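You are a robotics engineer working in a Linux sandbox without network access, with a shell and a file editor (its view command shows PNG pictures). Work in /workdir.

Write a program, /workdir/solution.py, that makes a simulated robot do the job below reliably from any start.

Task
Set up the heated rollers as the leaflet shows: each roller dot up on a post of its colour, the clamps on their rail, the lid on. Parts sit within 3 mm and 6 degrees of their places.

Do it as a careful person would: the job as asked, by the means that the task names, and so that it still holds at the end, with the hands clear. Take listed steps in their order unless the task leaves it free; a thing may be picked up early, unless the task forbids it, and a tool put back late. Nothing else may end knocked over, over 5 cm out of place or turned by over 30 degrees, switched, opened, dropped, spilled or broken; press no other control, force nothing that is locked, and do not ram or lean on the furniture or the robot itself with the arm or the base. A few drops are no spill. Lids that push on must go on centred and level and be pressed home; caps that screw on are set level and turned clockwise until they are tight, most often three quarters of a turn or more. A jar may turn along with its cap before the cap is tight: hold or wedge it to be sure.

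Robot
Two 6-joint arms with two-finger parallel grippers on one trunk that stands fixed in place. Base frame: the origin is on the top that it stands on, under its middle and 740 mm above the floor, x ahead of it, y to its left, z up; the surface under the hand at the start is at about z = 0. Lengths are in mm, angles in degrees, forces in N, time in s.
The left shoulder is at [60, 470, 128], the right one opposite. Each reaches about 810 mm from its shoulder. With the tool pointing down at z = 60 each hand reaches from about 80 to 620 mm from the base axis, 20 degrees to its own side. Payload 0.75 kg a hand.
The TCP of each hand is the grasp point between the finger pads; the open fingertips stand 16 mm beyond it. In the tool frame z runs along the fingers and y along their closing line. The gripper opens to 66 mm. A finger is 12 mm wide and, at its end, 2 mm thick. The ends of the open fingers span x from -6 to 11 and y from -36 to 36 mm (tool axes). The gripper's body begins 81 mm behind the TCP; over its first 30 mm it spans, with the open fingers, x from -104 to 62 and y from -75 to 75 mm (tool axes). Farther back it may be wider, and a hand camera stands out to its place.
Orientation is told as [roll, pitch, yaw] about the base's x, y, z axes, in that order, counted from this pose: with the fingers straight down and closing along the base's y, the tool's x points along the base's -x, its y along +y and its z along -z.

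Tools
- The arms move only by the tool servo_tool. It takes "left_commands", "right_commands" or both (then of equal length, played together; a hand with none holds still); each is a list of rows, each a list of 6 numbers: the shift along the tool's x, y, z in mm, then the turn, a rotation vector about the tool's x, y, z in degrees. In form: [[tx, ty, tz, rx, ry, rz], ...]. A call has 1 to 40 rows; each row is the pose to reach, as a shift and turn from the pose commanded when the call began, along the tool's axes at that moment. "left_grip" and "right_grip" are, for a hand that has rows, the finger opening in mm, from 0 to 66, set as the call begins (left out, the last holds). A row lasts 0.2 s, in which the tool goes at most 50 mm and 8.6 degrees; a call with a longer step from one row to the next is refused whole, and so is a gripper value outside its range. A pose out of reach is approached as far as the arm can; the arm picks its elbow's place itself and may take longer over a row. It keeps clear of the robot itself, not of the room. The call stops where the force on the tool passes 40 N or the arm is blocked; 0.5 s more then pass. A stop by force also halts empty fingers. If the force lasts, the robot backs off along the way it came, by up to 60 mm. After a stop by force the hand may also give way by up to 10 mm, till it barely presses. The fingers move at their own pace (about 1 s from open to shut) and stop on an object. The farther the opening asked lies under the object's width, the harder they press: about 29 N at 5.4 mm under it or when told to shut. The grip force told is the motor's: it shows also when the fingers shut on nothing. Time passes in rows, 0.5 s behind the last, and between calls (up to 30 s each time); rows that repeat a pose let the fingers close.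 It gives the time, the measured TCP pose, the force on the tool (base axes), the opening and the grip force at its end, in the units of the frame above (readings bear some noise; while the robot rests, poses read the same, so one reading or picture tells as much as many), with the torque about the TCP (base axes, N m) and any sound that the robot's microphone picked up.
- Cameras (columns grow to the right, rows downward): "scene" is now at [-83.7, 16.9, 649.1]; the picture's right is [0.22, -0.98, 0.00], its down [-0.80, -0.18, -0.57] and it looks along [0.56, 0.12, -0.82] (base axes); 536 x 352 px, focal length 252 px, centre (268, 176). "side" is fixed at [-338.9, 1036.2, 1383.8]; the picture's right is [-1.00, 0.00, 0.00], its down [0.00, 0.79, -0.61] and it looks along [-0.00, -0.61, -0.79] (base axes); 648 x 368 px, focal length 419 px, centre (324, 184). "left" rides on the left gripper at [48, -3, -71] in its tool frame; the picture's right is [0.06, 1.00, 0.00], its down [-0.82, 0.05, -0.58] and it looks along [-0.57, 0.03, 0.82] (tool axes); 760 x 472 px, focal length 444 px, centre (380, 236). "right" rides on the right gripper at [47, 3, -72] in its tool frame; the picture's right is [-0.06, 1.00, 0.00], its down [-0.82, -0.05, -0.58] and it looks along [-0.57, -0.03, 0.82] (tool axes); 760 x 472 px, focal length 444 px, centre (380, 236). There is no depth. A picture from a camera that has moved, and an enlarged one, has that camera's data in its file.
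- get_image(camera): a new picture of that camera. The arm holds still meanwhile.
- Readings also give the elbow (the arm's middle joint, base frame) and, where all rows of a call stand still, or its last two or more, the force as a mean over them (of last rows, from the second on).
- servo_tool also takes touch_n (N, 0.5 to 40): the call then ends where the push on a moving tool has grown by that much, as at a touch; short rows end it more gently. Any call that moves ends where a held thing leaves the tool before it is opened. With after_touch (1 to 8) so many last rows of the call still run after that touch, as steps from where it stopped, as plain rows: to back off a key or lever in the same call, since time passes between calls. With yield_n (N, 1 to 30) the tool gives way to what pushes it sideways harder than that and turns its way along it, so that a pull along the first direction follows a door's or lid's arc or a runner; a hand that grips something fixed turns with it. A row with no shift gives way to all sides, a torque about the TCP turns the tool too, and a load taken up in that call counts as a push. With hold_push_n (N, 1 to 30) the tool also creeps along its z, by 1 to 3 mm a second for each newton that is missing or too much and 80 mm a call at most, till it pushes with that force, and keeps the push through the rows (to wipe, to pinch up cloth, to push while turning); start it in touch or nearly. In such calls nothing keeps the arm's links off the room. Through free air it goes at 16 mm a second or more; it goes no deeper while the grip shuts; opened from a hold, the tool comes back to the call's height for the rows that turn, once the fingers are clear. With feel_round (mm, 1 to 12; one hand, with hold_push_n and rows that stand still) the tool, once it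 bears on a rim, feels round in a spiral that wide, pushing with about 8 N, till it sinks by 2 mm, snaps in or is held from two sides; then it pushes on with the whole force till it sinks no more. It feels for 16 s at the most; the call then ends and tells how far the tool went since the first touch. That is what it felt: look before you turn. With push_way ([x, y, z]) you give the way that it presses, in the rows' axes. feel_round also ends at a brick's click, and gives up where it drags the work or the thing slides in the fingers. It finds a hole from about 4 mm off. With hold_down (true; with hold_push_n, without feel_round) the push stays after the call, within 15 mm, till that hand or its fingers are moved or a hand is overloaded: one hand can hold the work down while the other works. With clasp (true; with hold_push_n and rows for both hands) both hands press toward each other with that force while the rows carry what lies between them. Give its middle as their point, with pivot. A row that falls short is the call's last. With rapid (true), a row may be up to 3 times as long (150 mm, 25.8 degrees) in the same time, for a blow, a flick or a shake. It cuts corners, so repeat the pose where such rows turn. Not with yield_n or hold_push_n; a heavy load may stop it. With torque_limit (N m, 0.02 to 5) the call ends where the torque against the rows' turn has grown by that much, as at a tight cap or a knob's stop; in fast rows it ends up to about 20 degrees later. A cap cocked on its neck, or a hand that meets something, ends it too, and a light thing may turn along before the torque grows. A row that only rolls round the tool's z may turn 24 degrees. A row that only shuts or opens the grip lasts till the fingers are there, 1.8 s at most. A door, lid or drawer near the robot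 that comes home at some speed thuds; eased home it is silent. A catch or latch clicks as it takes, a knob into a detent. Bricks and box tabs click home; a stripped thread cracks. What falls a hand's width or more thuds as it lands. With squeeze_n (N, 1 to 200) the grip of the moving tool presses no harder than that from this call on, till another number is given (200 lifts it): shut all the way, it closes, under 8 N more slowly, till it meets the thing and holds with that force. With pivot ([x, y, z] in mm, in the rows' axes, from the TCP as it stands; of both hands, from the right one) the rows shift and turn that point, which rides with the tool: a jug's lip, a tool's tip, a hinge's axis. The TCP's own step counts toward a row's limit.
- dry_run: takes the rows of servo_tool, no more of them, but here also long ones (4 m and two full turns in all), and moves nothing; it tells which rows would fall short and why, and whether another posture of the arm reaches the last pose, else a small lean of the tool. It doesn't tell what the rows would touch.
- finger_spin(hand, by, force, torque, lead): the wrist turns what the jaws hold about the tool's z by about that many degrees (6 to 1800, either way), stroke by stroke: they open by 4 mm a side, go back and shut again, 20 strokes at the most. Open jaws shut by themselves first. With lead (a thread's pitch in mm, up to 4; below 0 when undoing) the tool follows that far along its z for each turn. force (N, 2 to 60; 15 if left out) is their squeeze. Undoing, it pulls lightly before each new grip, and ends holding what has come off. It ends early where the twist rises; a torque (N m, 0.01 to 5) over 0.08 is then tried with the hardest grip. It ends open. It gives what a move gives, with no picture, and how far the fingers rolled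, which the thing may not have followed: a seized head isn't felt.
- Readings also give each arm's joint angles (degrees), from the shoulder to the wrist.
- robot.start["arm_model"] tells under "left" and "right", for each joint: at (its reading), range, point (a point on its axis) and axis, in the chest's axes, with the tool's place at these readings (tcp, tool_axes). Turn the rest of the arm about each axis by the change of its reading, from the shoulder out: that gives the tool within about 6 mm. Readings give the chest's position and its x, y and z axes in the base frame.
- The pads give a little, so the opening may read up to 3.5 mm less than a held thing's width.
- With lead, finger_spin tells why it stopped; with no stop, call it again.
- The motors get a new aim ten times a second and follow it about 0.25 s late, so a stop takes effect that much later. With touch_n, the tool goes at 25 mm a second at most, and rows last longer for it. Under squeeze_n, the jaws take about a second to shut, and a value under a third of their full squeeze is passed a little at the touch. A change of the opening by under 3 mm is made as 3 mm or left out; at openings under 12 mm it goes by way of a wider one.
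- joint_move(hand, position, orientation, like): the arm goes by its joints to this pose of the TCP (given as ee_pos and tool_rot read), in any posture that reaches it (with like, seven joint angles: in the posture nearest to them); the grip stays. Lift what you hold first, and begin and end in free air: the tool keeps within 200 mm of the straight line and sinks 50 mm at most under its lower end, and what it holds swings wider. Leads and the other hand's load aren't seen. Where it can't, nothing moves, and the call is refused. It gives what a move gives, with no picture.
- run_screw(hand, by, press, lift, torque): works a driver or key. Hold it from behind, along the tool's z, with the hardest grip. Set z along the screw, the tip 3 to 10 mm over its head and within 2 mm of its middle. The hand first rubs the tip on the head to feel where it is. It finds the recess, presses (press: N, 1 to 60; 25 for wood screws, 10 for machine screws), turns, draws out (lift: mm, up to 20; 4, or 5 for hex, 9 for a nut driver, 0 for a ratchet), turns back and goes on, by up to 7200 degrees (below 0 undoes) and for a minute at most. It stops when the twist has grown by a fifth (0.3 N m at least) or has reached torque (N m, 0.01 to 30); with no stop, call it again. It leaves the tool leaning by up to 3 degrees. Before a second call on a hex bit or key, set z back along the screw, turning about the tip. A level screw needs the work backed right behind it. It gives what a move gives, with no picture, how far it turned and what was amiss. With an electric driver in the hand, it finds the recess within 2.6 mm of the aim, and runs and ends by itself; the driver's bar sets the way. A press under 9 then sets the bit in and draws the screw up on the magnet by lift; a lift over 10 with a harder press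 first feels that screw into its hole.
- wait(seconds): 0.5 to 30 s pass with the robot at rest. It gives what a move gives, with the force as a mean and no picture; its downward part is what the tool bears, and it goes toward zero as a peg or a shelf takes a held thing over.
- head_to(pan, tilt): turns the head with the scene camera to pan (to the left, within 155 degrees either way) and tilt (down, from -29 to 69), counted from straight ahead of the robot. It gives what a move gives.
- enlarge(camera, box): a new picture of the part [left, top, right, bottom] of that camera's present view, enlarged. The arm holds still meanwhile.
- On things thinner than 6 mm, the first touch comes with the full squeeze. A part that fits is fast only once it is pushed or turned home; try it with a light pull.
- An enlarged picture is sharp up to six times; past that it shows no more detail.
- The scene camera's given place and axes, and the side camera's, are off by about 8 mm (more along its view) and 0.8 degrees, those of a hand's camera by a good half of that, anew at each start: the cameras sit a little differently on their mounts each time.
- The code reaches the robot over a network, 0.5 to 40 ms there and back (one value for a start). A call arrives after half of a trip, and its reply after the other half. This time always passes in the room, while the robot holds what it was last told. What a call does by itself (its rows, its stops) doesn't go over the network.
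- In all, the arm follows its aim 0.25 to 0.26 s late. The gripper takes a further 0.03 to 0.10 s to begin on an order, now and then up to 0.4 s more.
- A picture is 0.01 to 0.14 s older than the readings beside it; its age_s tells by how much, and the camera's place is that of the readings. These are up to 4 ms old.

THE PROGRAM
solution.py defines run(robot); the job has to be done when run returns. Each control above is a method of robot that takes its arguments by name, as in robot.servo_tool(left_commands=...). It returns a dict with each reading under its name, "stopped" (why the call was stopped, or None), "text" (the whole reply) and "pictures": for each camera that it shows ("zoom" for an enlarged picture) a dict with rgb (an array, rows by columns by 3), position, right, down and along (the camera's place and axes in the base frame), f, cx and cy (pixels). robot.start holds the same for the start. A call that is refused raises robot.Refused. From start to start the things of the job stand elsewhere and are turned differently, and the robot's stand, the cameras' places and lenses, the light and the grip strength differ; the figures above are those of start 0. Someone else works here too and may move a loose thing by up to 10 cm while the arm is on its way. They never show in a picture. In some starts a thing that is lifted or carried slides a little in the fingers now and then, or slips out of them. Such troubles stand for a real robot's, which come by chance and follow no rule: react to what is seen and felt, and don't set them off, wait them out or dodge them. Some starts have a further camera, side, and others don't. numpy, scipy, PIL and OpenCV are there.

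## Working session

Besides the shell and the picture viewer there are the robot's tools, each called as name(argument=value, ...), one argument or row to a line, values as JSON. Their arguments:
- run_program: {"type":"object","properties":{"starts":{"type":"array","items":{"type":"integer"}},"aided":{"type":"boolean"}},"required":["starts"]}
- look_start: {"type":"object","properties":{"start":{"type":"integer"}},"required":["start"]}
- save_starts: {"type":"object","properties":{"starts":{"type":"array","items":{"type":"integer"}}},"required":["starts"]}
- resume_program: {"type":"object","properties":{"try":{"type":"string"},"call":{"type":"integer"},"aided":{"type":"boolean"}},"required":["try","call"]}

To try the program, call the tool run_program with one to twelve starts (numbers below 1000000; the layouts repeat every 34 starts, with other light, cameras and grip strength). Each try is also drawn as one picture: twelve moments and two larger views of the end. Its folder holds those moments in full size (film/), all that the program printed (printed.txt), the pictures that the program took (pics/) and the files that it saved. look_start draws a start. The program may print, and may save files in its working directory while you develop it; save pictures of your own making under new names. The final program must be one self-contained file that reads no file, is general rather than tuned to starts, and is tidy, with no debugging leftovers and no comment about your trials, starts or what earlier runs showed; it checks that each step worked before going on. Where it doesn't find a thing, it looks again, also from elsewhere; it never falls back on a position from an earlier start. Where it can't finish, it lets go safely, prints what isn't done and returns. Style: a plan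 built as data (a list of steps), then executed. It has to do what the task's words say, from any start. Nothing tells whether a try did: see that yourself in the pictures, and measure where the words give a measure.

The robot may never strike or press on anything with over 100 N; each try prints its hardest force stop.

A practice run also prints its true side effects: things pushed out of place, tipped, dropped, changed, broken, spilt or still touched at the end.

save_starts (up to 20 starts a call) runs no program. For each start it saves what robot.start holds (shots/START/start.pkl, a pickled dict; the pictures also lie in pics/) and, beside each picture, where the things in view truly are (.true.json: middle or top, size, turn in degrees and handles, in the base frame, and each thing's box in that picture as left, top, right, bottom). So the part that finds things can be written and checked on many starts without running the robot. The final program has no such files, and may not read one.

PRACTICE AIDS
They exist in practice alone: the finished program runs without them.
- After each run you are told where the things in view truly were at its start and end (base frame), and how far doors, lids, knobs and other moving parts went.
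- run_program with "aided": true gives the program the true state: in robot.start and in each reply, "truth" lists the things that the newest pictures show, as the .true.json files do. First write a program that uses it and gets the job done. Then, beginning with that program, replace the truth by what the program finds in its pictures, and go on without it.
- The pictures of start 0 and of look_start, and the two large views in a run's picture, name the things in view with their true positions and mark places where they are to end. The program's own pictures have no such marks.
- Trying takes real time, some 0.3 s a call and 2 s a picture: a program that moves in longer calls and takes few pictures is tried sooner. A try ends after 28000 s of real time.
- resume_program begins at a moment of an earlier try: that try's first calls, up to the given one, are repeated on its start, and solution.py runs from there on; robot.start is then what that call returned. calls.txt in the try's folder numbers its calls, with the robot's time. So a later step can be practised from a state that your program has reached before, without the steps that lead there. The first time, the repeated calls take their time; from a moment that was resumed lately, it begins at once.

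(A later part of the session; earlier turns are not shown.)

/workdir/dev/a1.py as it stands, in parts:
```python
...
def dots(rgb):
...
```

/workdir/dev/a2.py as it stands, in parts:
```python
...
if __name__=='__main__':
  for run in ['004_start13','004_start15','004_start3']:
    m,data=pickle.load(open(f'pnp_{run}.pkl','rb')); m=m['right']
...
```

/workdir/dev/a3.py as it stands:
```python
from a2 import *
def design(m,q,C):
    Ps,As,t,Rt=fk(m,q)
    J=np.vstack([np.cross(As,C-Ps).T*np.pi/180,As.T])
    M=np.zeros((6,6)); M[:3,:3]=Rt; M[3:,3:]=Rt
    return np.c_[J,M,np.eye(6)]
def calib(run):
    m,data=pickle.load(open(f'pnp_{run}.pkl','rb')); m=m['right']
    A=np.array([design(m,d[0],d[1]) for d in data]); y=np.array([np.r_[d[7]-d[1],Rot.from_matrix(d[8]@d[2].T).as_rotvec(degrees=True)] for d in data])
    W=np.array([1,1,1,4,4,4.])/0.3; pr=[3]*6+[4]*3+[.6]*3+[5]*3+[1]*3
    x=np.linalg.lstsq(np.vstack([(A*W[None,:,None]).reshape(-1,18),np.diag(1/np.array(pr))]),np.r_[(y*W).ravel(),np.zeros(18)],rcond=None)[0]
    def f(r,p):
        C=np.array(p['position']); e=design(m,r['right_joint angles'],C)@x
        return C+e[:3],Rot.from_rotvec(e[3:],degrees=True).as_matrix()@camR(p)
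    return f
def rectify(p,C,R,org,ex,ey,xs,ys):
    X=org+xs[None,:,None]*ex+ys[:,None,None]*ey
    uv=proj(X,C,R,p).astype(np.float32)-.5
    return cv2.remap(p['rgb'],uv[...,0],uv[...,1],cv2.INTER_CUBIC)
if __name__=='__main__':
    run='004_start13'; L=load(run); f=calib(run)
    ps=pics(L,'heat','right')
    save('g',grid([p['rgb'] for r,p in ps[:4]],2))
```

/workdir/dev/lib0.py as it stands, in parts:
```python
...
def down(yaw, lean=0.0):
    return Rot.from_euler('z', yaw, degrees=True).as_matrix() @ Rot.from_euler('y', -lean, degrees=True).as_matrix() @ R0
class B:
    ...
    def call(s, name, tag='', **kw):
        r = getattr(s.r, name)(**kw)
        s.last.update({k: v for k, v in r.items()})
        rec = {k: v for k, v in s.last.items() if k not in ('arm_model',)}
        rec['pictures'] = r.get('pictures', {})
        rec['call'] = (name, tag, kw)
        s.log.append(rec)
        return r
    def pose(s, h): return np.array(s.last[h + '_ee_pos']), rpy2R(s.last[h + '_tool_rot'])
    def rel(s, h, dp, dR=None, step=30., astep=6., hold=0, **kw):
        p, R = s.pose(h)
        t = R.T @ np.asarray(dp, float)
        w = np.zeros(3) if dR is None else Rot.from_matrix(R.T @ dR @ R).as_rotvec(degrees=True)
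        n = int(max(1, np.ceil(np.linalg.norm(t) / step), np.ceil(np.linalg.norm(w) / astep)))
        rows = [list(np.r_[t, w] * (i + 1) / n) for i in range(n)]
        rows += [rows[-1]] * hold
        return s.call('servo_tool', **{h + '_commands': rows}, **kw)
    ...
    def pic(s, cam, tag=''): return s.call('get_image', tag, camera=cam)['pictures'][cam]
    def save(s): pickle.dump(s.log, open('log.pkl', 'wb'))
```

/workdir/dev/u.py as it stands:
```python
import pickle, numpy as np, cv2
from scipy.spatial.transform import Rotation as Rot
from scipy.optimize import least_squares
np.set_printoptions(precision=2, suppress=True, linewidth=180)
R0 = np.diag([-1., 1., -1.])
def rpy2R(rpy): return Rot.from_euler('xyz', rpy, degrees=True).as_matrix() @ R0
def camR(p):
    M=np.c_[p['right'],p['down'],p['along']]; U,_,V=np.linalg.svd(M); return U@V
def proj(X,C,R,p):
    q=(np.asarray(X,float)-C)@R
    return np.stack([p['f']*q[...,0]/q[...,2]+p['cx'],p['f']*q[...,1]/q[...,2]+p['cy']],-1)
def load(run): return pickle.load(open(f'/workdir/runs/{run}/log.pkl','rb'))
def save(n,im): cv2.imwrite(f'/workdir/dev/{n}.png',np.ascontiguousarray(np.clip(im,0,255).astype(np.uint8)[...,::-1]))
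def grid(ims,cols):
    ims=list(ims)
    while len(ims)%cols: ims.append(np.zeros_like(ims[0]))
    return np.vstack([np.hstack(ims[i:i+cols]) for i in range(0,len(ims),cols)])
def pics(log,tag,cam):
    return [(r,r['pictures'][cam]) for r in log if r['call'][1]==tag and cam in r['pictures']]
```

View /workdir/dev/g.png

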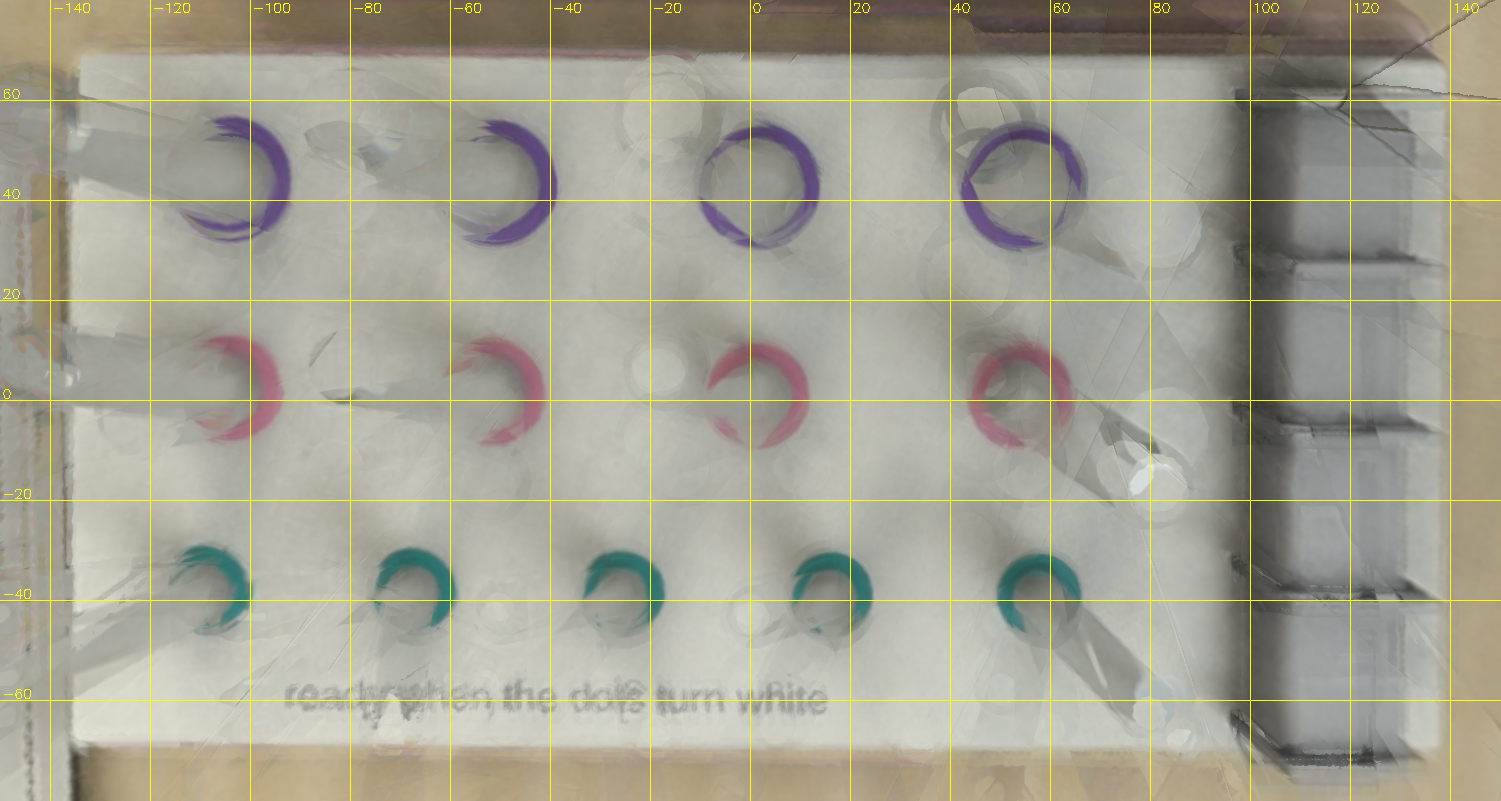

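```bash
cd /workdir/dev; cat > a5.py <<'EOF'
from u import *
from a1 import dots
import json
def lc(c): c=np.array(c,float)+2; return np.array([np.log(c[0]/c[1]),np.log(c[2]/c[1]),np.log(c[1])])
def wood(p):
    im=p['rgb'][::4,::4].astype(float); v,u=np.mgrid[:im.shape[0],:im.shape[1]]*4.
    d=np.stack([(u-p['cx'])/p['f'],(v-p['cy'])/p['f'],np.ones_like(u)],-1)@camR(p).T
    X=p['position']-d*(p['position'][2]/d[...,2:])
    ok=(d[...,2]<0)&(X[...,0]>60)&(X[...,0]<600)&(abs(X[...,1])<540)&(im.sum(-1)>np.percentile(im.sum(-1),90)*.45)
    c=im[ok]; w=np.log((c[:,0]+c[:,1]+4)/(2*c[:,2]+4)); c=c[w>np.median(w)]
    return np.median(c,0)
for s in range(20):
    d=pickle.load(open(f'../shots/{s}/start.pkl','rb')); p=d['pictures']['right']; im=p['rgb']
    T=json.load(open(f'../shots/{s}/pics/000_scene.true.json'))['things']
    w=wood(p); D=dots(im); out={}
    for t in T:
        if 'hair' not in t['name'] or t['tilt']: continue
        X=np.array(t['centre'][:2]+[t['foot_top_z'][1]]); uv=proj(X,p['position'],camR(p),p)
        if not len(D): continue
        dd=np.linalg.norm(D-uv,axis=1); j=dd.argmin()
        if dd[j]>22: continue
        a=np.linspace(0,6.28,20)
        for nm,r in ((t['name'].split()[1][:4],7.5),('red',1),('whi',4)):
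            q=proj(X+r*np.c_[np.cos(a),np.sin(a),0*a],p['position'],camR(p),p)-uv+D[j]
            q=np.clip(q,0,[759,471]).astype(int); out.setdefault(nm,[]).append(np.median(im[q[:,1],q[:,0]],0))
    print(s,w.astype(int),lc(w)[:2],' '.join(k+str(lc(np.median(out[k],0))-lc(w)) for k in sorted(out)))
L=load('004_start15')
print(np.array([wood(p) for r,p in pics(L,'tray','right')[:8]+pics(L,'heat','right')]).astype(int).tolist())
EOF
python3 a5.py
```

```text
0 [139 117  93] [ 0.17 -0.23] pink[ 0.34  0.37 -0.12] purp[ 0.15  0.75 -0.43] red[ 1.02  0.26 -0.98] teal[-1.03  0.2  -0.1 ] whi[-0.1   0.2   0.35]
1 [134 114  91] [ 0.16 -0.22] pink[ 0.35  0.39 -0.2 ] purp[ 0.16  0.76 -0.48] red[ 0.95  0.27 -0.92] teal[-0.96  0.2  -0.1 ] whi[-0.05  0.22  0.31]
2 [114  90  67] [ 0.23 -0.29] pink[ 0.38  0.4  -0.17] purp[ 0.15  0.74 -0.41] red[ 0.83  0.19 -0.76] teal[-0.77  0.2   0.03] whi[-0.07  0.23  0.35]
3 [137 117  94] [ 0.16 -0.21] pink[ 0.32  0.37 -0.06] purp[ 0.11  0.67 -0.25] red[ 0.74  0.24 -0.59] teal[-0.77  0.21  0.07] whi[-0.07  0.23  0.41]
4 [108  91  72] [ 0.17 -0.23] 
5 [97 81 62] [ 0.18 -0.26] pink[ 0.17  0.26 -0.14] purp[ 0.12  0.72 -0.38] red[ 0.95  0.26 -0.92] teal[-1.06  0.21 -0.1 ] whi[-0.1   0.21  0.37]
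6 [103  88  71] [ 0.15 -0.21] pink[ 0.41  0.41 -0.22] purp[ 0.16  0.77 -0.45] red[ 1.03  0.23 -1.1 ] teal[-1.05  0.2  -0.16] whi[-0.02  0.21  0.31]
7 [134 114  85] [ 0.16 -0.29] pink[ 0.31  0.38 -0.1 ] purp[ 0.11  0.72 -0.32] red[ 0.76  0.25 -0.66] whi[-0.07  0.23  0.36]
8 [113  96  75] [ 0.16 -0.24] 
9 [95 84 65] [ 0.12 -0.25] red[ 1.05  0.23 -1.12] teal[ 0.43  0.43 -0.26] whi[0.03 0.24 0.24]
10 [129 114  88] [ 0.13 -0.25] red[ 0.41  0.35 -1.12] teal[ 0.45  0.41 -0.98] whi[ 0.41  0.38 -1.03]
11 [125 109  82] [ 0.13 -0.28] 
12 [117  97  76] [ 0.18 -0.24] pink[ 0.35  0.38 -0.14] purp[ 0.14  0.72 -0.41] red[ 0.97  0.24 -0.97] teal[-0.96  0.21 -0.14] whi[-0.07  0.22  0.35]
13 [169 155 121] [ 0.09 -0.24] pink[ 0.37  0.4  -0.14] purp[ 0.16  0.71 -0.35] red[ 1.01  0.25 -0.96] teal[-1.    0.2  -0.04] whi[-0.04  0.22  0.35]
14 [125 111  90] [ 0.12 -0.21] pink[-0.3   0.44 -0.18] purp[-0.88  0.19 -0.08] red[ 0.61  0.14 -0.64] teal[ 0.37  0.38 -0.19] whi[-0.05  0.2   0.26]
15 [144  98  64] [ 0.38 -0.42] pink[ 0.38  0.42 -0.19] purp[ 0.18  0.8  -0.53] red[ 1.04  0.22 -1.02] teal[-1.02  0.22 -0.1 ] whi[-0.14  0.25  0.35]
16 [114  96  74] [ 0.17 -0.25] pink[ 0.42  0.38 -0.91] red[ 0.59  0.28 -0.88] teal[-1.    0.2  -0.11] whi[ 0.01  0.25 -0.15]
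17 [135 113  89] [ 0.18 -0.23] pink[ 0.32  0.38 -0.11] purp[ 0.14  0.73 -0.38] red[ 0.83  0.23 -0.74] teal[-0.76  0.22 -0.04] whi[-0.07  0.21  0.38]
18 [122 104  77] [ 0.16 -0.29] 
19 [128 106  76] [ 0.19 -0.33] pink[ 0.34  0.37 -0.13] purp[ 0.15  0.73 -0.38] red[ 0.89  0.21 -0.82] teal[-0.92  0.21 -0.09] whi[-0.08  0.24  0.39]
[[160, 109, 73], [116, 78, 52], [135, 92, 61], [135, 91, 61], [115, 77, 51], [150, 103, 69], [116, 78, 51], [142, 97, 64], [155, 106, 71], [159, 108, 71], [170, 116, 79], [136, 90, 65], [130, 87, 62], [173, 118, 80], [168, 115, 77], [155, 106, 72], [137, 97, 71], [138, 98, 72]]
```

```bash
cd /workdir/dev; cat > a6.py <<'EOF'
from a3 import *
from scipy import ndimage as ndi
def wood(p):
    im=p['rgb'][::4,::4].astype(float); v,u=np.mgrid[:im.shape[0],:im.shape[1]]*4.
    d=np.stack([(u-p['cx'])/p['f'],(v-p['cy'])/p['f'],np.ones_like(u)],-1)@camR(p).T
    X=p['position']-d*(p['position'][2]/d[...,2:])
    ok=(d[...,2]<0)&(X[...,0]>60)&(X[...,0]<600)&(abs(X[...,1])<540)&(im.sum(-1)>np.percentile(im.sum(-1),90)*.45)
    c=im[ok]; w=np.log((c[:,0]+c[:,1]+4)/(2*c[:,2]+4)); c=c[w>np.median(w)]
    return np.median(c,0)
COL={'purple':(.27,.5),'pink':(.48,.16),'teal':(-.88,-.03)}
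def edges(im,uv,n,col,reach=6):
    s=np.arange(-reach-3,reach+3.01,.5); P=(uv[:,None]+s[None,:,None]*n[:,None]-.5).astype(np.float32)
    pr=cv2.remap(im,P[...,0],P[...,1],cv2.INTER_LINEAR)+3
    ch=np.stack([np.log(pr[...,0]/pr[...,1]),np.log(pr[...,2]/pr[...,1])],-1); c=np.array(col)
    a=np.clip(ch@c/(c@c),0,1); out=np.full(len(uv),np.nan)
    for i in range(len(uv)):
        sc=a[i,:-8]-a[i,8:]; k=sc[1:-1].argmax()+1
        if sc[k]<.55 or pr[i,k+8].min()<60: continue
        for it in range(2):
            A,B=pr[i,k],pr[i,k+8]; w=(pr[i,k:k+9]-B)@(A-B)/((A-B)@(A-B)); e=s[k]+(w[1:-1].sum()+.5)*.5
            k=int(np.clip(round((e-s[0])*2)-4,0,len(s)-9))
        out[i]=e
    return out
def circle(c,r,N=48):
    a=np.arange(N)*2*np.pi/N; d=np.c_[np.cos(a),np.sin(a),0*a]; return c+r*d,np.c_[-d[:,1],d[:,0],0*a],d
def heatfit(run,H):
    L=load(run); f=calib(run); w=wood(L[0]['pictures']['right']); gain=(np.array([1.13,1,.8])*w[1]/w).astype(np.float32)
    ps=[(p,)+f(r,p) for r,p in pics(L,'heat','right')]
    cen=np.array([[x,42] for x in -105.5+53*np.arange(4)]+[[x,1] for x in -105.5+53*np.arange(4)]+[[x,-39] for x in -109+41.5*np.arange(5)]); kind=[0]*4+[1]*4+[2]*5
    Rz=Rot.from_euler('z',H[2],degrees=True).as_matrix(); O=np.array([H[0],H[1],0])
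    x=np.r_[cen.ravel(),12.5,10.5,8.5,48.6,np.zeros(6*len(ps))]
    def cam(x,j): e=x[30+6*j:36+6*j]; return ps[j][1]+e[:3],Rot.from_rotvec(e[3:],degrees=True).as_matrix()@ps[j][2]
    for reach in (7,4,2):
        obs=[]
        for j,(p,_,_) in enumerate(ps):
            C,R=cam(x,j); im=p['rgb']*gain
            for i in range(13):
                X,T,D=circle(np.r_[x[2*i:2*i+2],x[29]],x[26+kind[i]]); uv=proj(X@Rz.T+O,C,R,p); t=proj((X+.1*T)@Rz.T+O,C,R,p)-uv
                n=np.c_[-t[:,1],t[:,0]]/np.linalg.norm(t,axis=1)[:,None]; n*=np.sign(((proj((X+.1*D)@Rz.T+O,C,R,p)-uv)*n).sum(1))[:,None]
                ok=(uv>8).all(1)&(uv<[752,464]).all(1)
                if not ok.any(): continue
                e=edges(im,uv,n,list(COL.values())[kind[i]],reach); ok&=~np.isnan(e)
                if ok.sum()>8: obs.append((j,i,D[ok],(uv+e[:,None]*n)[ok],n[ok]))
        def res(x):
            cs=[cam(x,j) for j in range(len(ps))]
            return np.concatenate([((proj((np.r_[x[2*i:2*i+2],x[29]]+x[26+kind[i]]*D)@Rz.T+O,*cs[j],ps[j][0])-uv)*n).sum(1) for j,i,D,uv,n in obs]+[x[30:]/np.tile([.7,.7,.7,.2,.2,.2],len(ps))*.3])
        s=least_squares(res,x,loss='cauchy',f_scale=.4); x=s.x
    c=x[:26].reshape(13,2); m=c.mean(0); a=np.arctan(np.mean([np.polyfit(c[s_,0],c[s_,1],1)[0] for s_ in (slice(0,4),slice(4,8),slice(8,13))]))
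    print(run,'rms',np.median(abs(s.fun)),'ang',np.degrees(a),'r,z',x[26:30]); print((c@np.array([[np.cos(a),-np.sin(a)],[np.sin(a),np.cos(a)]])).T)
    Rz2=Rz@Rot.from_euler('z',a).as_matrix()
    return [(ps[j][0],)+cam(x,j) for j in range(len(ps))],O,Rz2,c@np.array([[np.cos(a),-np.sin(a)],[np.sin(a),np.cos(a)]])
if __name__=='__main__':
    out=[heatfit('004_start13',(346,-47,180)),heatfit('004_start3',(339,-35,-3)),heatfit('004_start15',(317,50,98))]
    pickle.dump(out,open('heatviews.pkl','wb'))
EOF
python3 a6.py
```

```text
004_start13 rms 0.060033364693301186 ang -0.4865960959673967 r,z [12.51 10.59  8.47 48.08]
[[-105.11  -52.07    0.84   53.95 -105.1   -52.13    0.89   53.93 -109.18  -67.5   -25.64   16.07   57.94]
 [  43.12   43.12   43.12   43.13    1.11    1.1     1.09    1.09  -38.78  -38.78  -38.78  -38.78  -38.76]]
004_start3 rms 0.07000368070135592 ang -0.11169726219805103 r,z [12.54 10.63  8.49 48.63]
[[-106.54  -53.52   -0.5    52.66 -106.58  -53.65   -0.48   52.62 -110.65  -68.91  -27.04   14.69   56.6 ]
 [  44.36   44.38   44.4    44.38    2.32    2.34    2.35    2.35  -37.53  -37.58  -37.58  -37.59  -37.6 ]]
004_start15 rms 0.06763756569469098 ang 0.3986630069184828 r,z [12.51 10.63  8.43 48.7 ]
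[[-106.22  -53.27   -0.36   52.68 -106.21  -53.3    -0.25   52.72 -110.18  -68.56  -26.75   14.92   56.73]
 [  44.14   44.16   44.15   44.18    2.17    2.18    2.17    2.18  -37.61  -37.6   -37.61  -37.67  -37.62]]
```

```bash
cd /workdir; cat > dev/e3.py <<'EOF'
def run(robot):
    b = B(robot)
    b.log.append(dict(robot.start, call=('start','',{})))
    def mv(h,P,R):
        for i in range(2):
            p,R_=b.pose(h); r=b.rel(h,np.array(P)-p,R@R_.T)
            if r['stopped']: print(P,r['stopped'])
    def aim(h,T,yaw,lean,dist,tag,off=20):
        R=down(yaw,lean); d=R@np.array([-np.sin(np.radians(off)),0,np.cos(np.radians(off))])
        C=np.array(T)-d*dist; P=C-R@np.array([47,0,-72]); mv(h,P,R); p=b.pic(h,tag); print(P.round())
        b.call('enlarge',tag+'z',camera=h,box=[253,40,507,198])
    b.call('enlarge','sc',camera='scene',box=[245,165,325,220])
    b.call('enlarge','sc',camera='scene',box=[135,120,225,220])
    mv('right',[300,-330,260],down(20))
    aim('right',[339,-383,23],-15,35,170,'clamp')
    mv('right',[300,-400,200],down(20))
    aim('right',[339,-383,23],75,40,170,'clamp')
    aim('right',[339,-383,23],75,0,190,'clamp',off=14)
    mv('right',[250,-300,260],down(60))
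    aim('right',[230,-47,60],90,40,220,'rail')
    aim('right',[230,-47,60],90,0,210,'rail',off=14)
    aim('right',[230,-60,60],20,35,190,'rail')
    mv('right',[250,-250,260],down(60)); mv('right',[330,-400,260],down(0))
    mv('left',[330,330,300],down(-30))
    for yaw,lean,d in ((-30,0,320),(-70,30,300),(10,30,280),(-120,10,260)):
        aim('left',[350,300,100],yaw,lean,d,'lid')
    b.save()
EOF
cat dev/lib0.py dev/e3.py > solution.py
```

```text
(no output)
```

run_program(
  starts=[13],
)

```text
start 13: the program ran to its end; ended at 49 s after 54 calls; force stops 0; side effects: none; picture: runs/005_start13/film.png
truly, at the start (base frame, mm): roller heater middle [346.0, -47.0, 47.0], turned 180.0 degrees; large purple hair roller middle [281.0, -185.0, 35.0], turned 90.0 degrees; large purple hair roller middle [397.0, -235.0, 35.0], turned 90.0 degrees; large purple hair roller middle [339.0, -285.0, 35.0], turned 90.0 degrees; large purple hair roller middle [455.0, -335.0, 35.0], turned 90.0 degrees; medium pink hair roller middle [455.0, -185.0, 35.0], turned 90.0 degrees; medium pink hair roller middle [339.0, -235.0, 35.0], turned 90.0 degrees; medium pink hair roller middle [397.0, -285.0, 35.0], turned 90.0 degrees; medium pink hair roller middle [178.0, -268.0, 31.0], turned 14.0 degrees; small teal hair roller middle [339.0, -185.0, 35.0], turned 90.0 degrees; small teal hair roller middle [455.0, -235.0, 35.0], turned 90.0 degrees; small teal hair roller middle [176.0, -349.0, 31.0], turned -68.0 degrees; small teal hair roller middle [397.0, -335.0, 35.0], turned 90.0 degrees; small teal hair roller middle [397.0, -185.0, 35.0], turned 90.0 degrees; yellow roller clamp middle [139.0, -329.0, 19.0], turned -167.0 degrees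; yellow roller clamp middle [339.0, -383.0, 23.0], turned -15.0 degrees
truly, at the end (base frame, mm): roller heater middle [346.0, -47.0, 47.0], turned 180.0 degrees; large purple hair roller middle [281.0, -185.0, 35.0], turned 90.0 degrees; large purple hair roller middle [397.0, -235.0, 35.0], turned 90.0 degrees; large purple hair roller middle [339.0, -285.0, 35.0], turned 90.0 degrees; large purple hair roller middle [455.0, -335.0, 35.0], turned 90.0 degrees; medium pink hair roller middle [455.0, -185.0, 35.0], turned 90.0 degrees; medium pink hair roller middle [339.0, -235.0, 35.0], turned 90.0 degrees; medium pink hair roller middle [397.0, -285.0, 35.0], turned 90.0 degrees; medium pink hair roller middle [178.0, -268.0, 31.0], turned 14.0 degrees; small teal hair roller middle [339.0, -185.0, 35.0], turned 90.0 degrees; small teal hair roller middle [455.0, -235.0, 35.0], turned 90.0 degrees; small teal hair roller middle [176.0, -349.0, 31.0], turned -68.0 degrees; small teal hair roller middle [397.0, -335.0, 35.0], turned 90.0 degrees; small teal hair roller middle [397.0, -185.0, 35.0], turned 90.0 degrees; yellow roller clamp middle [139.0, -329.0, 19.0], turned -167.0 degrees; yellow roller clamp middle [339.0, -383.0, 23.0], turned -15.0 degrees
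[ 281.56779094 -367.61108596   88.4871395 ] stopped in row 7 (right hand): the arm was blocked (upper arm on something outside); the commanded pose is now the measured one
[ 281.56779094 -367.61108596   88.4871395 ] stopped in row 3 (right hand): the arm was blocked (upper arm on something outside); the commanded pose is now the measured one
[ 282. -368.   88.]
[ 322. -446.   83.]
[ 339. -382.  135.]
[ 230. -155.  145.]
[230. -51. 192.]
[159. -86. 137.]
[296. 331. 329.]
[298. 444. 254.]
[214. 276. 241.]
[386. 362. 262.]
```

```bash
cd /workdir/dev; python3 -c "
from u import *
for run in ['003_start0','005_start13']:
    for r in load(run):
        if r['call'][0]=='servo_tool' and 'right_commands' in r['call'][2] and (r['stopped'] or r['right_elbow'][1]<-520): print(r['right_ee_pos'],r['right_tool_rot'],r['right_elbow'],r['right_joint angles'],r['right_force'],(r['stopped'] or '')[:70])
L=load('005_start13')
save('g',grid([p['rgb'] for r,p in pics(L,'clampz','zoom')+pics(L,'railz','zoom')],2)) if 0 else None
ims=[cv2.resize(p['rgb'],(760,472)) for r,p in pics(L,'clampz','zoom')+pics(L,'railz','zoom')]
save('g',grid(ims,2))
ims=[cv2.resize(p['rgb'],(760,472)) for r,p in pics(L,'sc','zoom')+pics(L,'lid','left')]
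save('g2',grid(ims,2))
"
```

```text
[221.6, -310.6, 175.0] [-0.4, 0.8, -1.1] [13.1, -516.1, 427.0] [44.3, -23.6, 0.0, 123.6, 0.3, 80.9, 45.3] [-0.9, -1.2, -2.5] stopped in row 7 (right hand): the arm was blocked; the commanded pose
[220.6, -304.1, 170.6] [-0.1, 0.3, -2.5] [16.0, -514.9, 427.1] [45.8, -23.1, 0.0, 124.0, 0.2, 79.3, 48.1] [-0.3, 0.8, -1.8] stopped in row 2 (right hand): the arm was blocked; the commanded pose
[289.8, -354.3, 167.5] [-2.8, -17.8, 1.4] [-7.0, -518.9, 421.9] [36.3, -27.1, 0.0, 129.6, -13.6, 65.1, 39.7] [-1.3, -0.5, -1.6] stopped in row 7 (right hand): the arm was blocked (upper arm on somet
[294.2, -367.6, 146.2] [-3.2, -21.2, -5.1] [-7.0, -518.9, 421.9] [36.3, -27.1, 0.0, 134.5, -18.9, 59.8, 49.6] [-1.1, -1.0, -1.6] stopped in row 3 (right hand): the arm was blocked (upper arm on somet
```

View /workdir/dev/g.png

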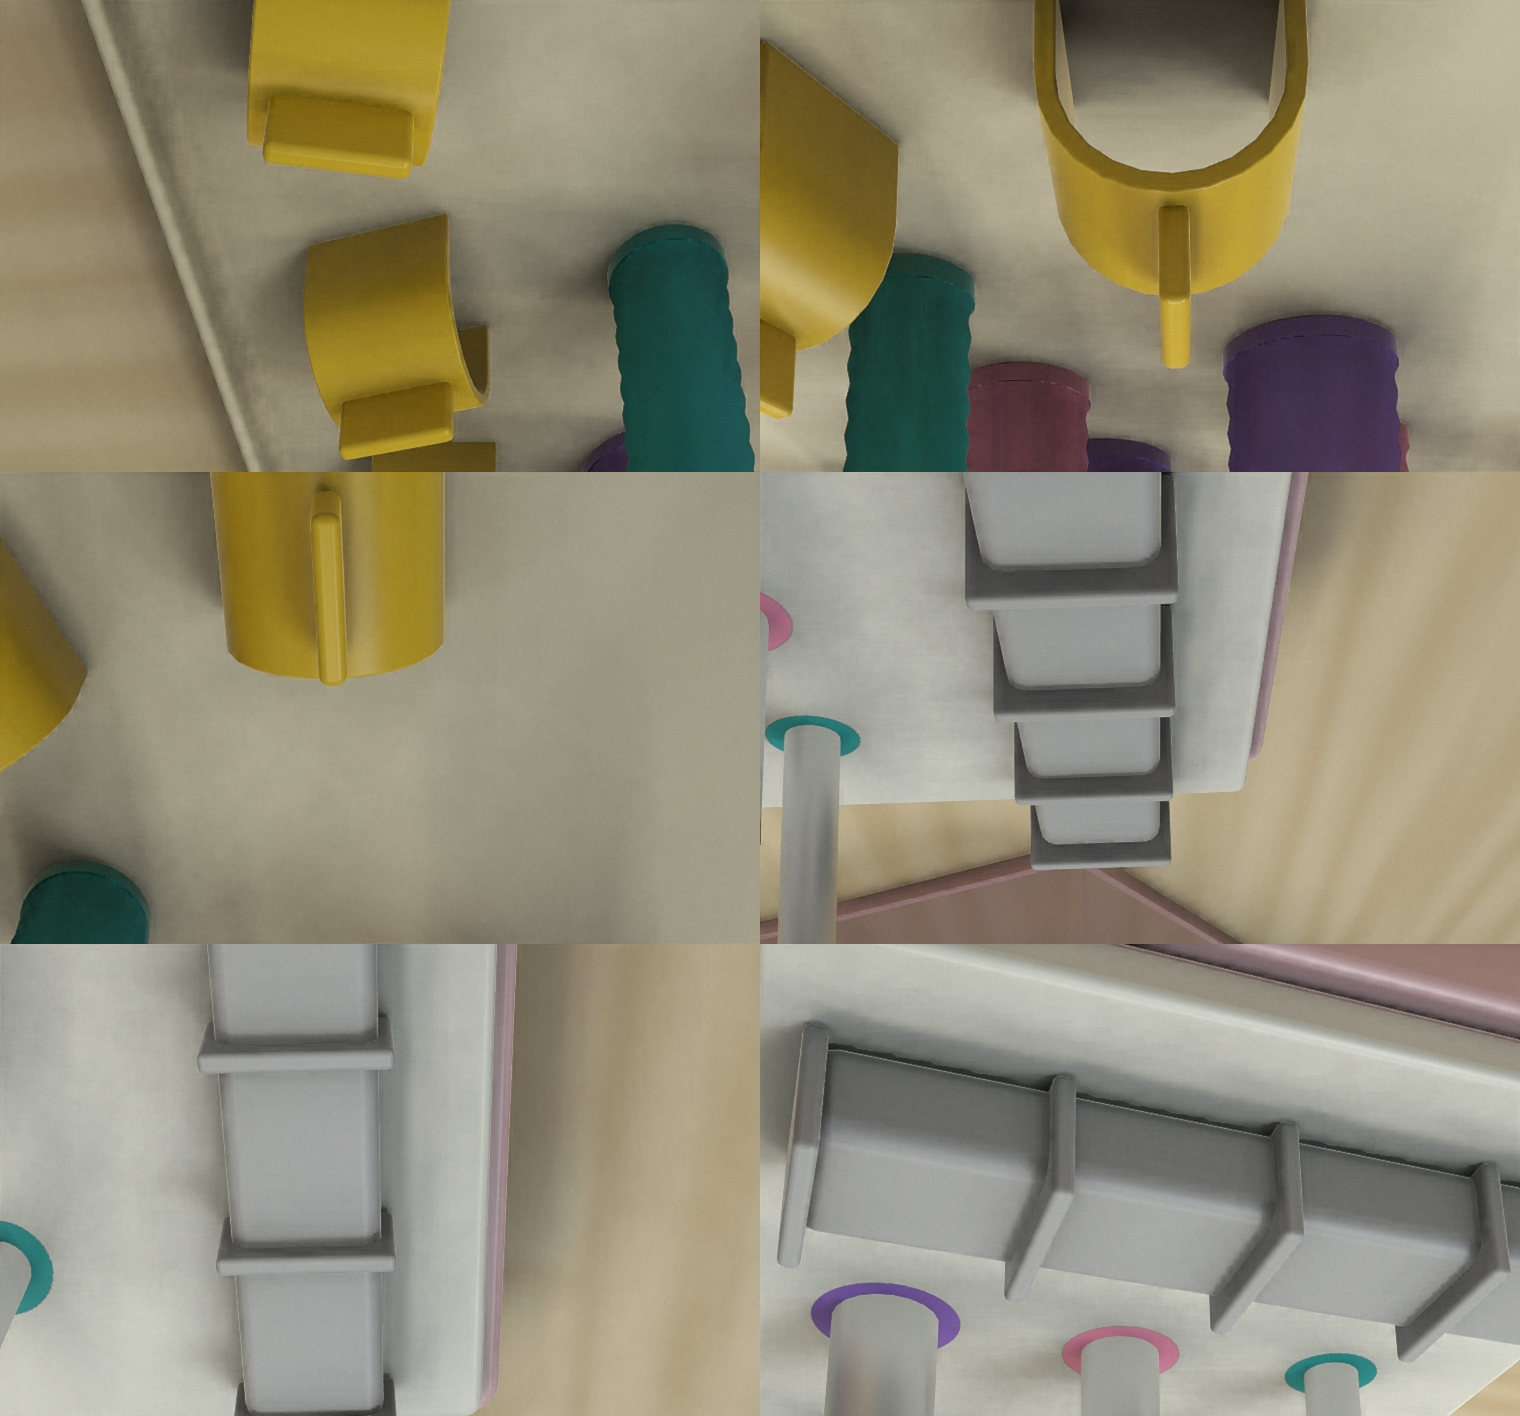

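View /workdir/dev/g2.png

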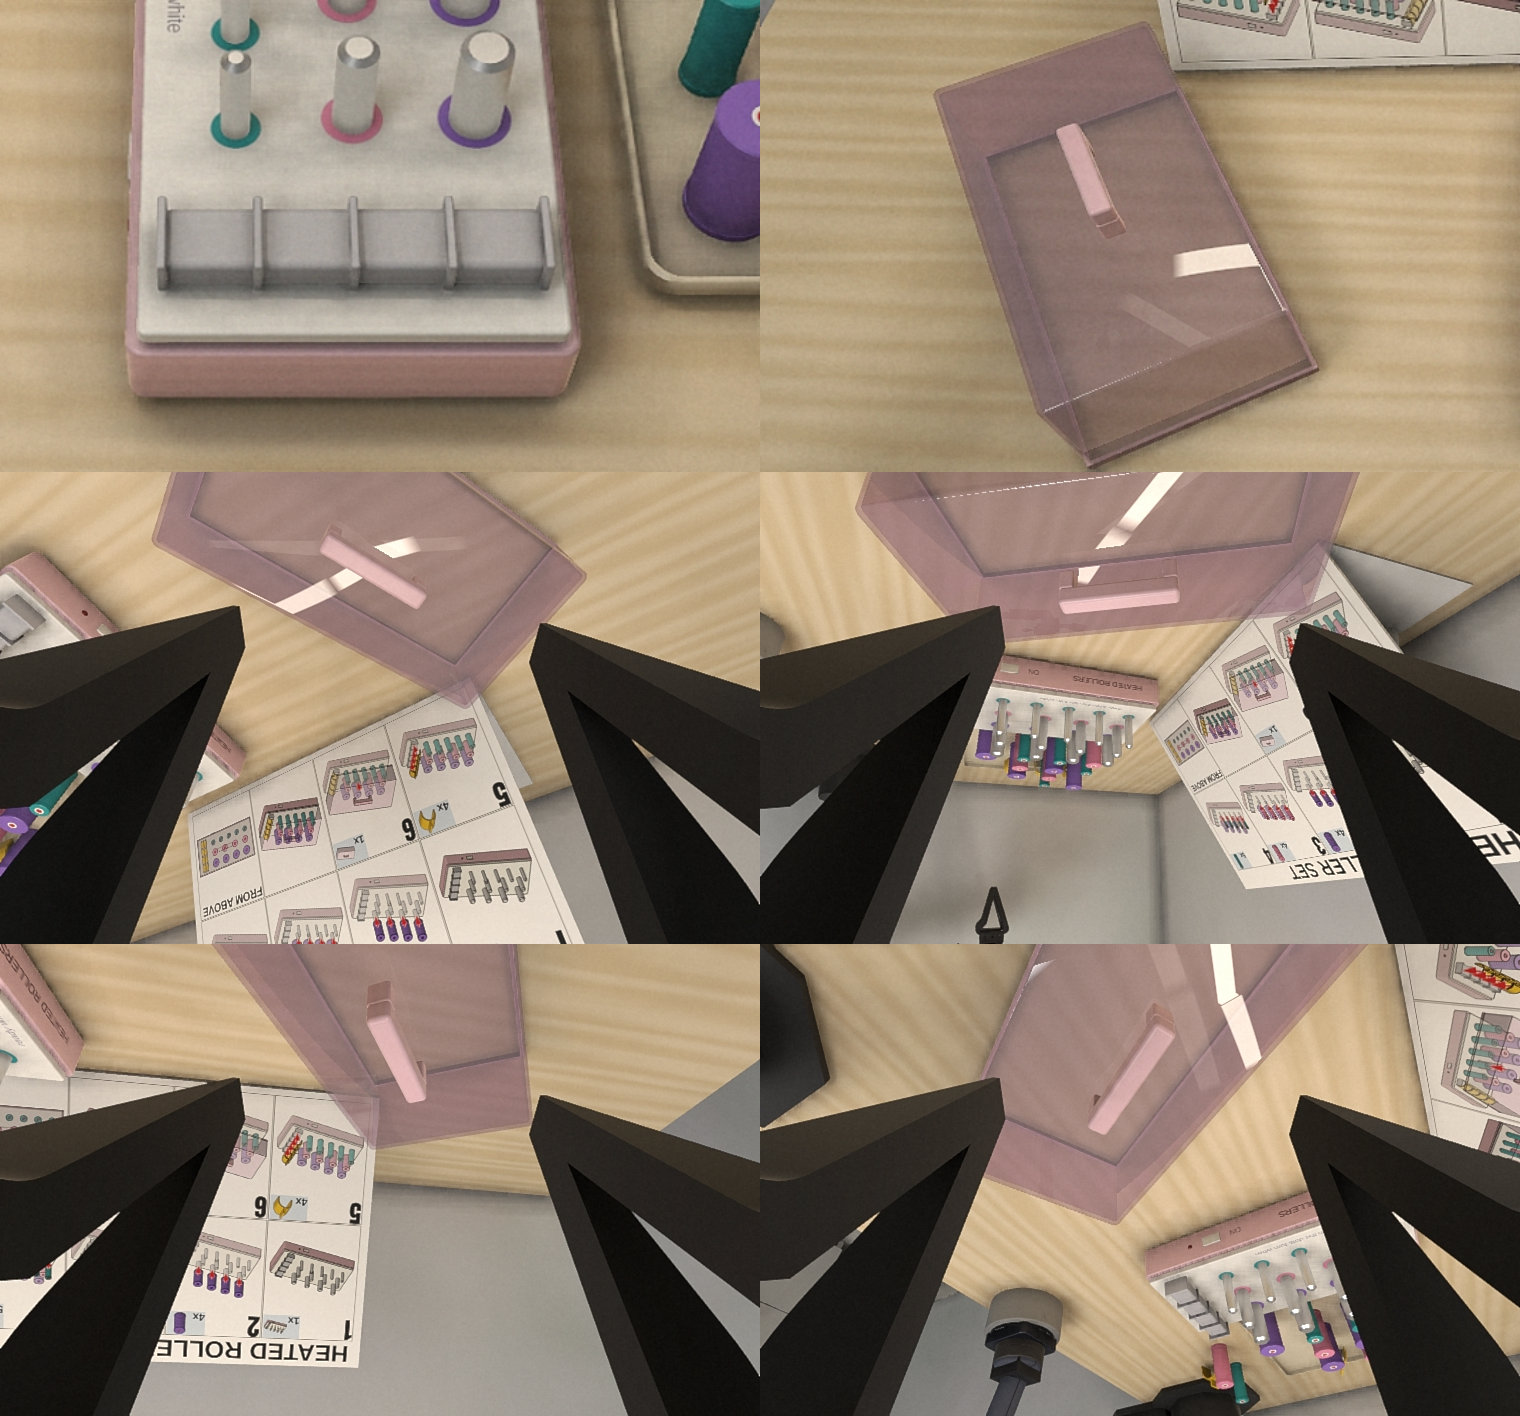

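```bash
cd /workdir/dev; cat > kin.py <<'EOF'
from u import *
def rx(a): c,s=np.cos(a),np.sin(a); return np.array([[1,0,0],[0,c,-s],[0,s,c]])
def ry(a): c,s=np.cos(a),np.sin(a); return np.array([[c,0,s],[0,1,0],[-s,0,c]])
def rz(a): c,s=np.cos(a),np.sin(a); return np.array([[c,-s,0],[s,c,0],[0,0,1]])
M0=np.array([[0,0,1],[0,1,0],[-1,0,0.]]); LT=199.8
def getq(r,h):
    q=np.radians(np.array(r[h+'_joint angles'])[[0,1,3,4,5,6]])
    return q*[-1,1,1,-1,1,-1] if h=='left' else q
def S(h): return np.array([60,470 if h=='left' else -470,128.])
def fk(h,q):
    A=rz(q[0]); B=A@ry(q[1]); E=S(h)+B@[60,0,300]; C=A@ry(q[1]+q[2]-np.pi/2); W=E+C@[300,0,0]; D=C@rx(q[3]); F=D@ry(q[4]); R=F@rx(q[5])@M0
    return W+LT*R[:,2],R,np.array([S(h),S(h),E,W,W,W]),np.array([[0,0,1],A[:,1],A[:,1],C[:,0],D[:,1],F[:,0]])
def ik(h,p,R):
    w=p-LT*R[:,2]-S(h); r=np.hypot(w[0],w[1]); d=np.hypot(r,w[2]); L=np.hypot(60,300); o=np.arctan2(60,300)
    q0=np.arctan2(w[1],w[0]); q1=np.pi/2-np.arctan2(w[2],r)-np.arccos((L*L+d*d-9e4)/(2*L*d))-o; q2=np.pi-np.arccos((L*L+9e4-d*d)/(600*L))+o
    N=(rz(q0)@ry(q1+q2-np.pi/2)).T@R@M0.T
    return np.array([q0,q1,q2,np.arctan2(N[1,0],-N[2,0]),np.arccos(N[0,0]),np.arctan2(N[0,1],N[0,2])])
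def grav(Ps,As,tcp):
    coms=[((Ps[1]+Ps[2])/2,0.8,1),((Ps[2]+Ps[3])/2,0.75,2),(Ps[4]+0.45*(tcp-Ps[4]),0.75,5)]
    return np.array([sum(np.cross(c-Ps[j],[0,0,-9.81e-3*m])@As[j] for c,m,l in coms if l>=j) for j in range(6)])
EOF
cat > a7.py <<'EOF'
from kin import *
for run in ['004_start13','004_start15','004_start3']:
  L=load(run)
  for h in ('right','left'):
    r0=L[0]; rows=[r for r in L if r['call'][0]=='servo_tool' and h+'_commands' in r['call'][2]]
    def series(x):
        P=np.array(r0[h+'_ee_pos'])+x[:3]; R=Rot.from_rotvec(x[3:6],degrees=True).as_matrix()@R0; out=[]; qp=ik(h,P,R)
        for r in rows:
            c=np.array(r['call'][2][h+'_commands']); 
            pre=c[-2] if len(c)>1 else np.zeros(6)
            qb=ik(h,P+R@pre[:3],R@Rot.from_rotvec(pre[3:],degrees=True).as_matrix())
            P,R=P+R@c[-1,:3],R@Rot.from_rotvec(c[-1,3:],degrees=True).as_matrix()
            qc=ik(h,P,R); q=getq(r,h); t,Rt,Ps,As=fk(h,q)
            tau=np.array([(np.cross(t-Ps[j],r[h+'_force'])/1000+r[h+'_torque'])@As[j] for j in range(6)])
            out.append((np.degrees(qc-q),tau,grav(Ps,As,t),np.degrees(qc-qb),t-r[h+'_ee_pos']))
        return [np.array(a) for a in zip(*out)]
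    def res(x,show=False):
        lag,tau,g,dq,e=series(x); out=[]
        for j in range(6):
            A=np.c_[tau[:,j],g[:,j]] if j in (1,2,3,4) else tau[:,j:j+1]
            k=np.linalg.lstsq(A,lag[:,j],rcond=None)[0]; out.append(lag[:,j]-A@k)
            if show:
                fr=lag[:,j]-(A[:,1:]@k[1:]); mv=abs(dq[:,j])>.25
                print('  j',j,'k',k,'rms %.2f'%out[-1].std(),'band %.2f +- %.2f'%(np.median((fr*np.sign(dq[:,j]))[mv]),(fr*np.sign(dq[:,j]))[mv].std()),'tau %.2f'%np.median((tau[:,j]*np.sign(dq[:,j]))[mv]))
                if j<3 and run=='004_start15' and h=='right': print(np.c_[dq[:,j],fr][8:24].T)
        if show: print('fk',e.mean(0),e.std(0))
        return np.concatenate(out)
    s=least_squares(res,np.array([5,0,10,0,0,0.])); print(run,h,s.x); res(s.x,True)
EOF
python3 a7.py
```

```text
004_start13 right [ 0.26  0.01  3.11 -0.34  0.33  0.24]
  j 0 k [-0.37] rms 0.23 band 0.23 +- 0.11 tau -0.05
  j 1 k [-0.   -0.11] rms 0.50 band 0.45 +- 0.22 tau 0.20
  j 2 k [-0.36 -0.11] rms 0.23 band 0.50 +- 0.19 tau -1.16
  j 3 k [ 0.3  -2.08] rms 0.14 band 0.05 +- 0.15 tau 0.02
  j 4 k [ 0.03 -1.84] rms 0.17 band 0.14 +- 0.16 tau 0.38
  j 5 k [-7.81] rms 0.25 band 0.49 +- 0.15 tau -0.05
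fk [ 0.29  0.24 -0.11] [0.24 0.25 0.25]
004_start13 left [ 0.33 -0.67  5.36  0.38  0.34  0.12]
  j 0 k [-0.17] rms 0.22 band 0.22 +- 0.09 tau -0.12
  j 1 k [ 0.98 -0.15] rms 0.56 band 0.70 +- 0.16 tau 0.23
  j 2 k [-0.47 -0.15] rms 0.23 band 0.58 +- 0.25 tau -1.34
  j 3 k [ 0.02 -2.19] rms 0.21 band 0.07 +- 0.19 tau 0.03
  j 4 k [0.21 0.58] rms 0.25 band 0.15 +- 0.28 tau 0.89
  j 5 k [-7.12] rms 0.22 band 0.41 +- 0.14 tau -0.05
fk [ 0.27 -0.17 -0.15] [0.3  0.28 0.3 ]
004_start15 right [ 0.49 -0.08  2.79 -0.41  0.42 -0.02]
  j 0 k [-0.4] rms 0.33 band 0.31 +- 0.19 tau -0.06
[[ 0.18  1.82 -0.78 -0.99 -0.46 -0.39  0.44 -0.25  0.41  1.05  3.07 -3.11 -2.59 -1.92  0.86  1.44]
 [ 0.31  0.14 -0.37 -0.55 -0.62 -0.27  0.21 -0.4   0.32  0.37  0.54 -0.47 -0.56 -0.64  0.01  0.44]]
  j 1 k [ 0.5  -0.14] rms 0.50 band 0.53 +- 0.21 tau 0.16
[[ 0.65 -0.57  2.67  0.09 -0.4   0.01  0.22  0.07 -0.12 -1.85  3.98  0.01 -0.3  -1.36 -1.86  1.19]
 [ 0.35 -0.32  0.53  0.14 -0.26 -0.28  0.39  0.52 -0.72 -0.69  0.42 -0.72 -0.32 -0.55 -0.54  0.55]]
  j 2 k [-0.4  -0.08] rms 0.24 band 0.45 +- 0.29 tau -1.14
[[-0.14  1.39 -5.47  0.45 -0.   -0.27 -0.06  0.19  0.01  2.52 -5.35 -0.7   2.52  1.9   2.47 -0.28]
 [-0.22  0.21 -0.75  0.31  0.2  -0.5  -0.02  0.35  0.36  0.78 -0.13 -0.02  0.4   0.81  0.38  0.39]]
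  j 3 k [-0.04 -1.15] rms 0.16 band 0.10 +- 0.16 tau -0.05
  j 4 k [ 0.12 -0.05] rms 0.19 band 0.13 +- 0.20 tau 0.62
  j 5 k [-7.12] rms 0.26 band 0.41 +- 0.18 tau -0.04
fk [ 0.26  0.32 -0.03] [0.3  0.22 0.25]
004_start15 left [-0.62  1.94  6.66  0.21  0.13 -0.48]
  j 0 k [-0.46] rms 0.34 band 0.40 +- 0.11 tau -0.05
  j 1 k [ 1.43 -0.28] rms 0.33 band 0.85 +- 0.35 tau 0.46
  j 2 k [-0.22 -0.01] rms 0.26 band 0.27 +- 0.27 tau -1.44
  j 3 k [ 0.25 -1.94] rms 0.15 band 0.17 +- 0.14 tau -0.02
  j 4 k [ 0.01 -1.62] rms 0.19 band 0.03 +- 0.22 tau 0.91
  j 5 k [-6.33] rms 0.25 band 0.47 +- 0.18 tau -0.04
fk [ 0.27 -0.3  -0.15] [0.3  0.22 0.31]
004_start3 right [ 1.34  0.74  1.62 -0.5   0.5  -0.06]
  j 0 k [-0.47] rms 0.32 band 0.28 +- 0.17 tau -0.09
  j 1 k [ 0.02 -0.03] rms 0.48 band 0.47 +- 0.22 tau 0.18
  j 2 k [-0.45 -0.15] rms 0.20 band 0.51 +- 0.23 tau -1.09
  j 3 k [ 0.1  -1.15] rms 0.12 band 0.10 +- 0.14 tau -0.01
  j 4 k [ 0.08 -0.86] rms 0.23 band 0.17 +- 0.20 tau 0.60
  j 5 k [-7.58] rms 0.19 band 0.37 +- 0.17 tau -0.04
fk [ 0.31  0.2  -0.23] [0.18 0.21 0.26]
004_start3 left [ 1.8   0.21  4.81  0.42  0.31 -0.06]
  j 0 k [0.05] rms 0.29 band 0.27 +- 0.13 tau -0.07
  j 1 k [ 0.19 -0.08] rms 0.52 band 0.52 +- 0.15 tau 0.18
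  j 2 k [-0.38 -0.15] rms 0.20 band 0.42 +- 0.22 tau -1.42
  j 3 k [-0.58 -1.46] rms 0.24 band 0.15 +- 0.22 tau -0.09
  j 4 k [0.13 0.15] rms 0.23 band 0.26 +- 0.20 tau 0.95
  j 5 k [-9.06] rms 0.19 band 0.27 +- 0.17 tau -0.03
fk [ 0.29 -0.21 -0.17] [0.23 0.23 0.27]
```

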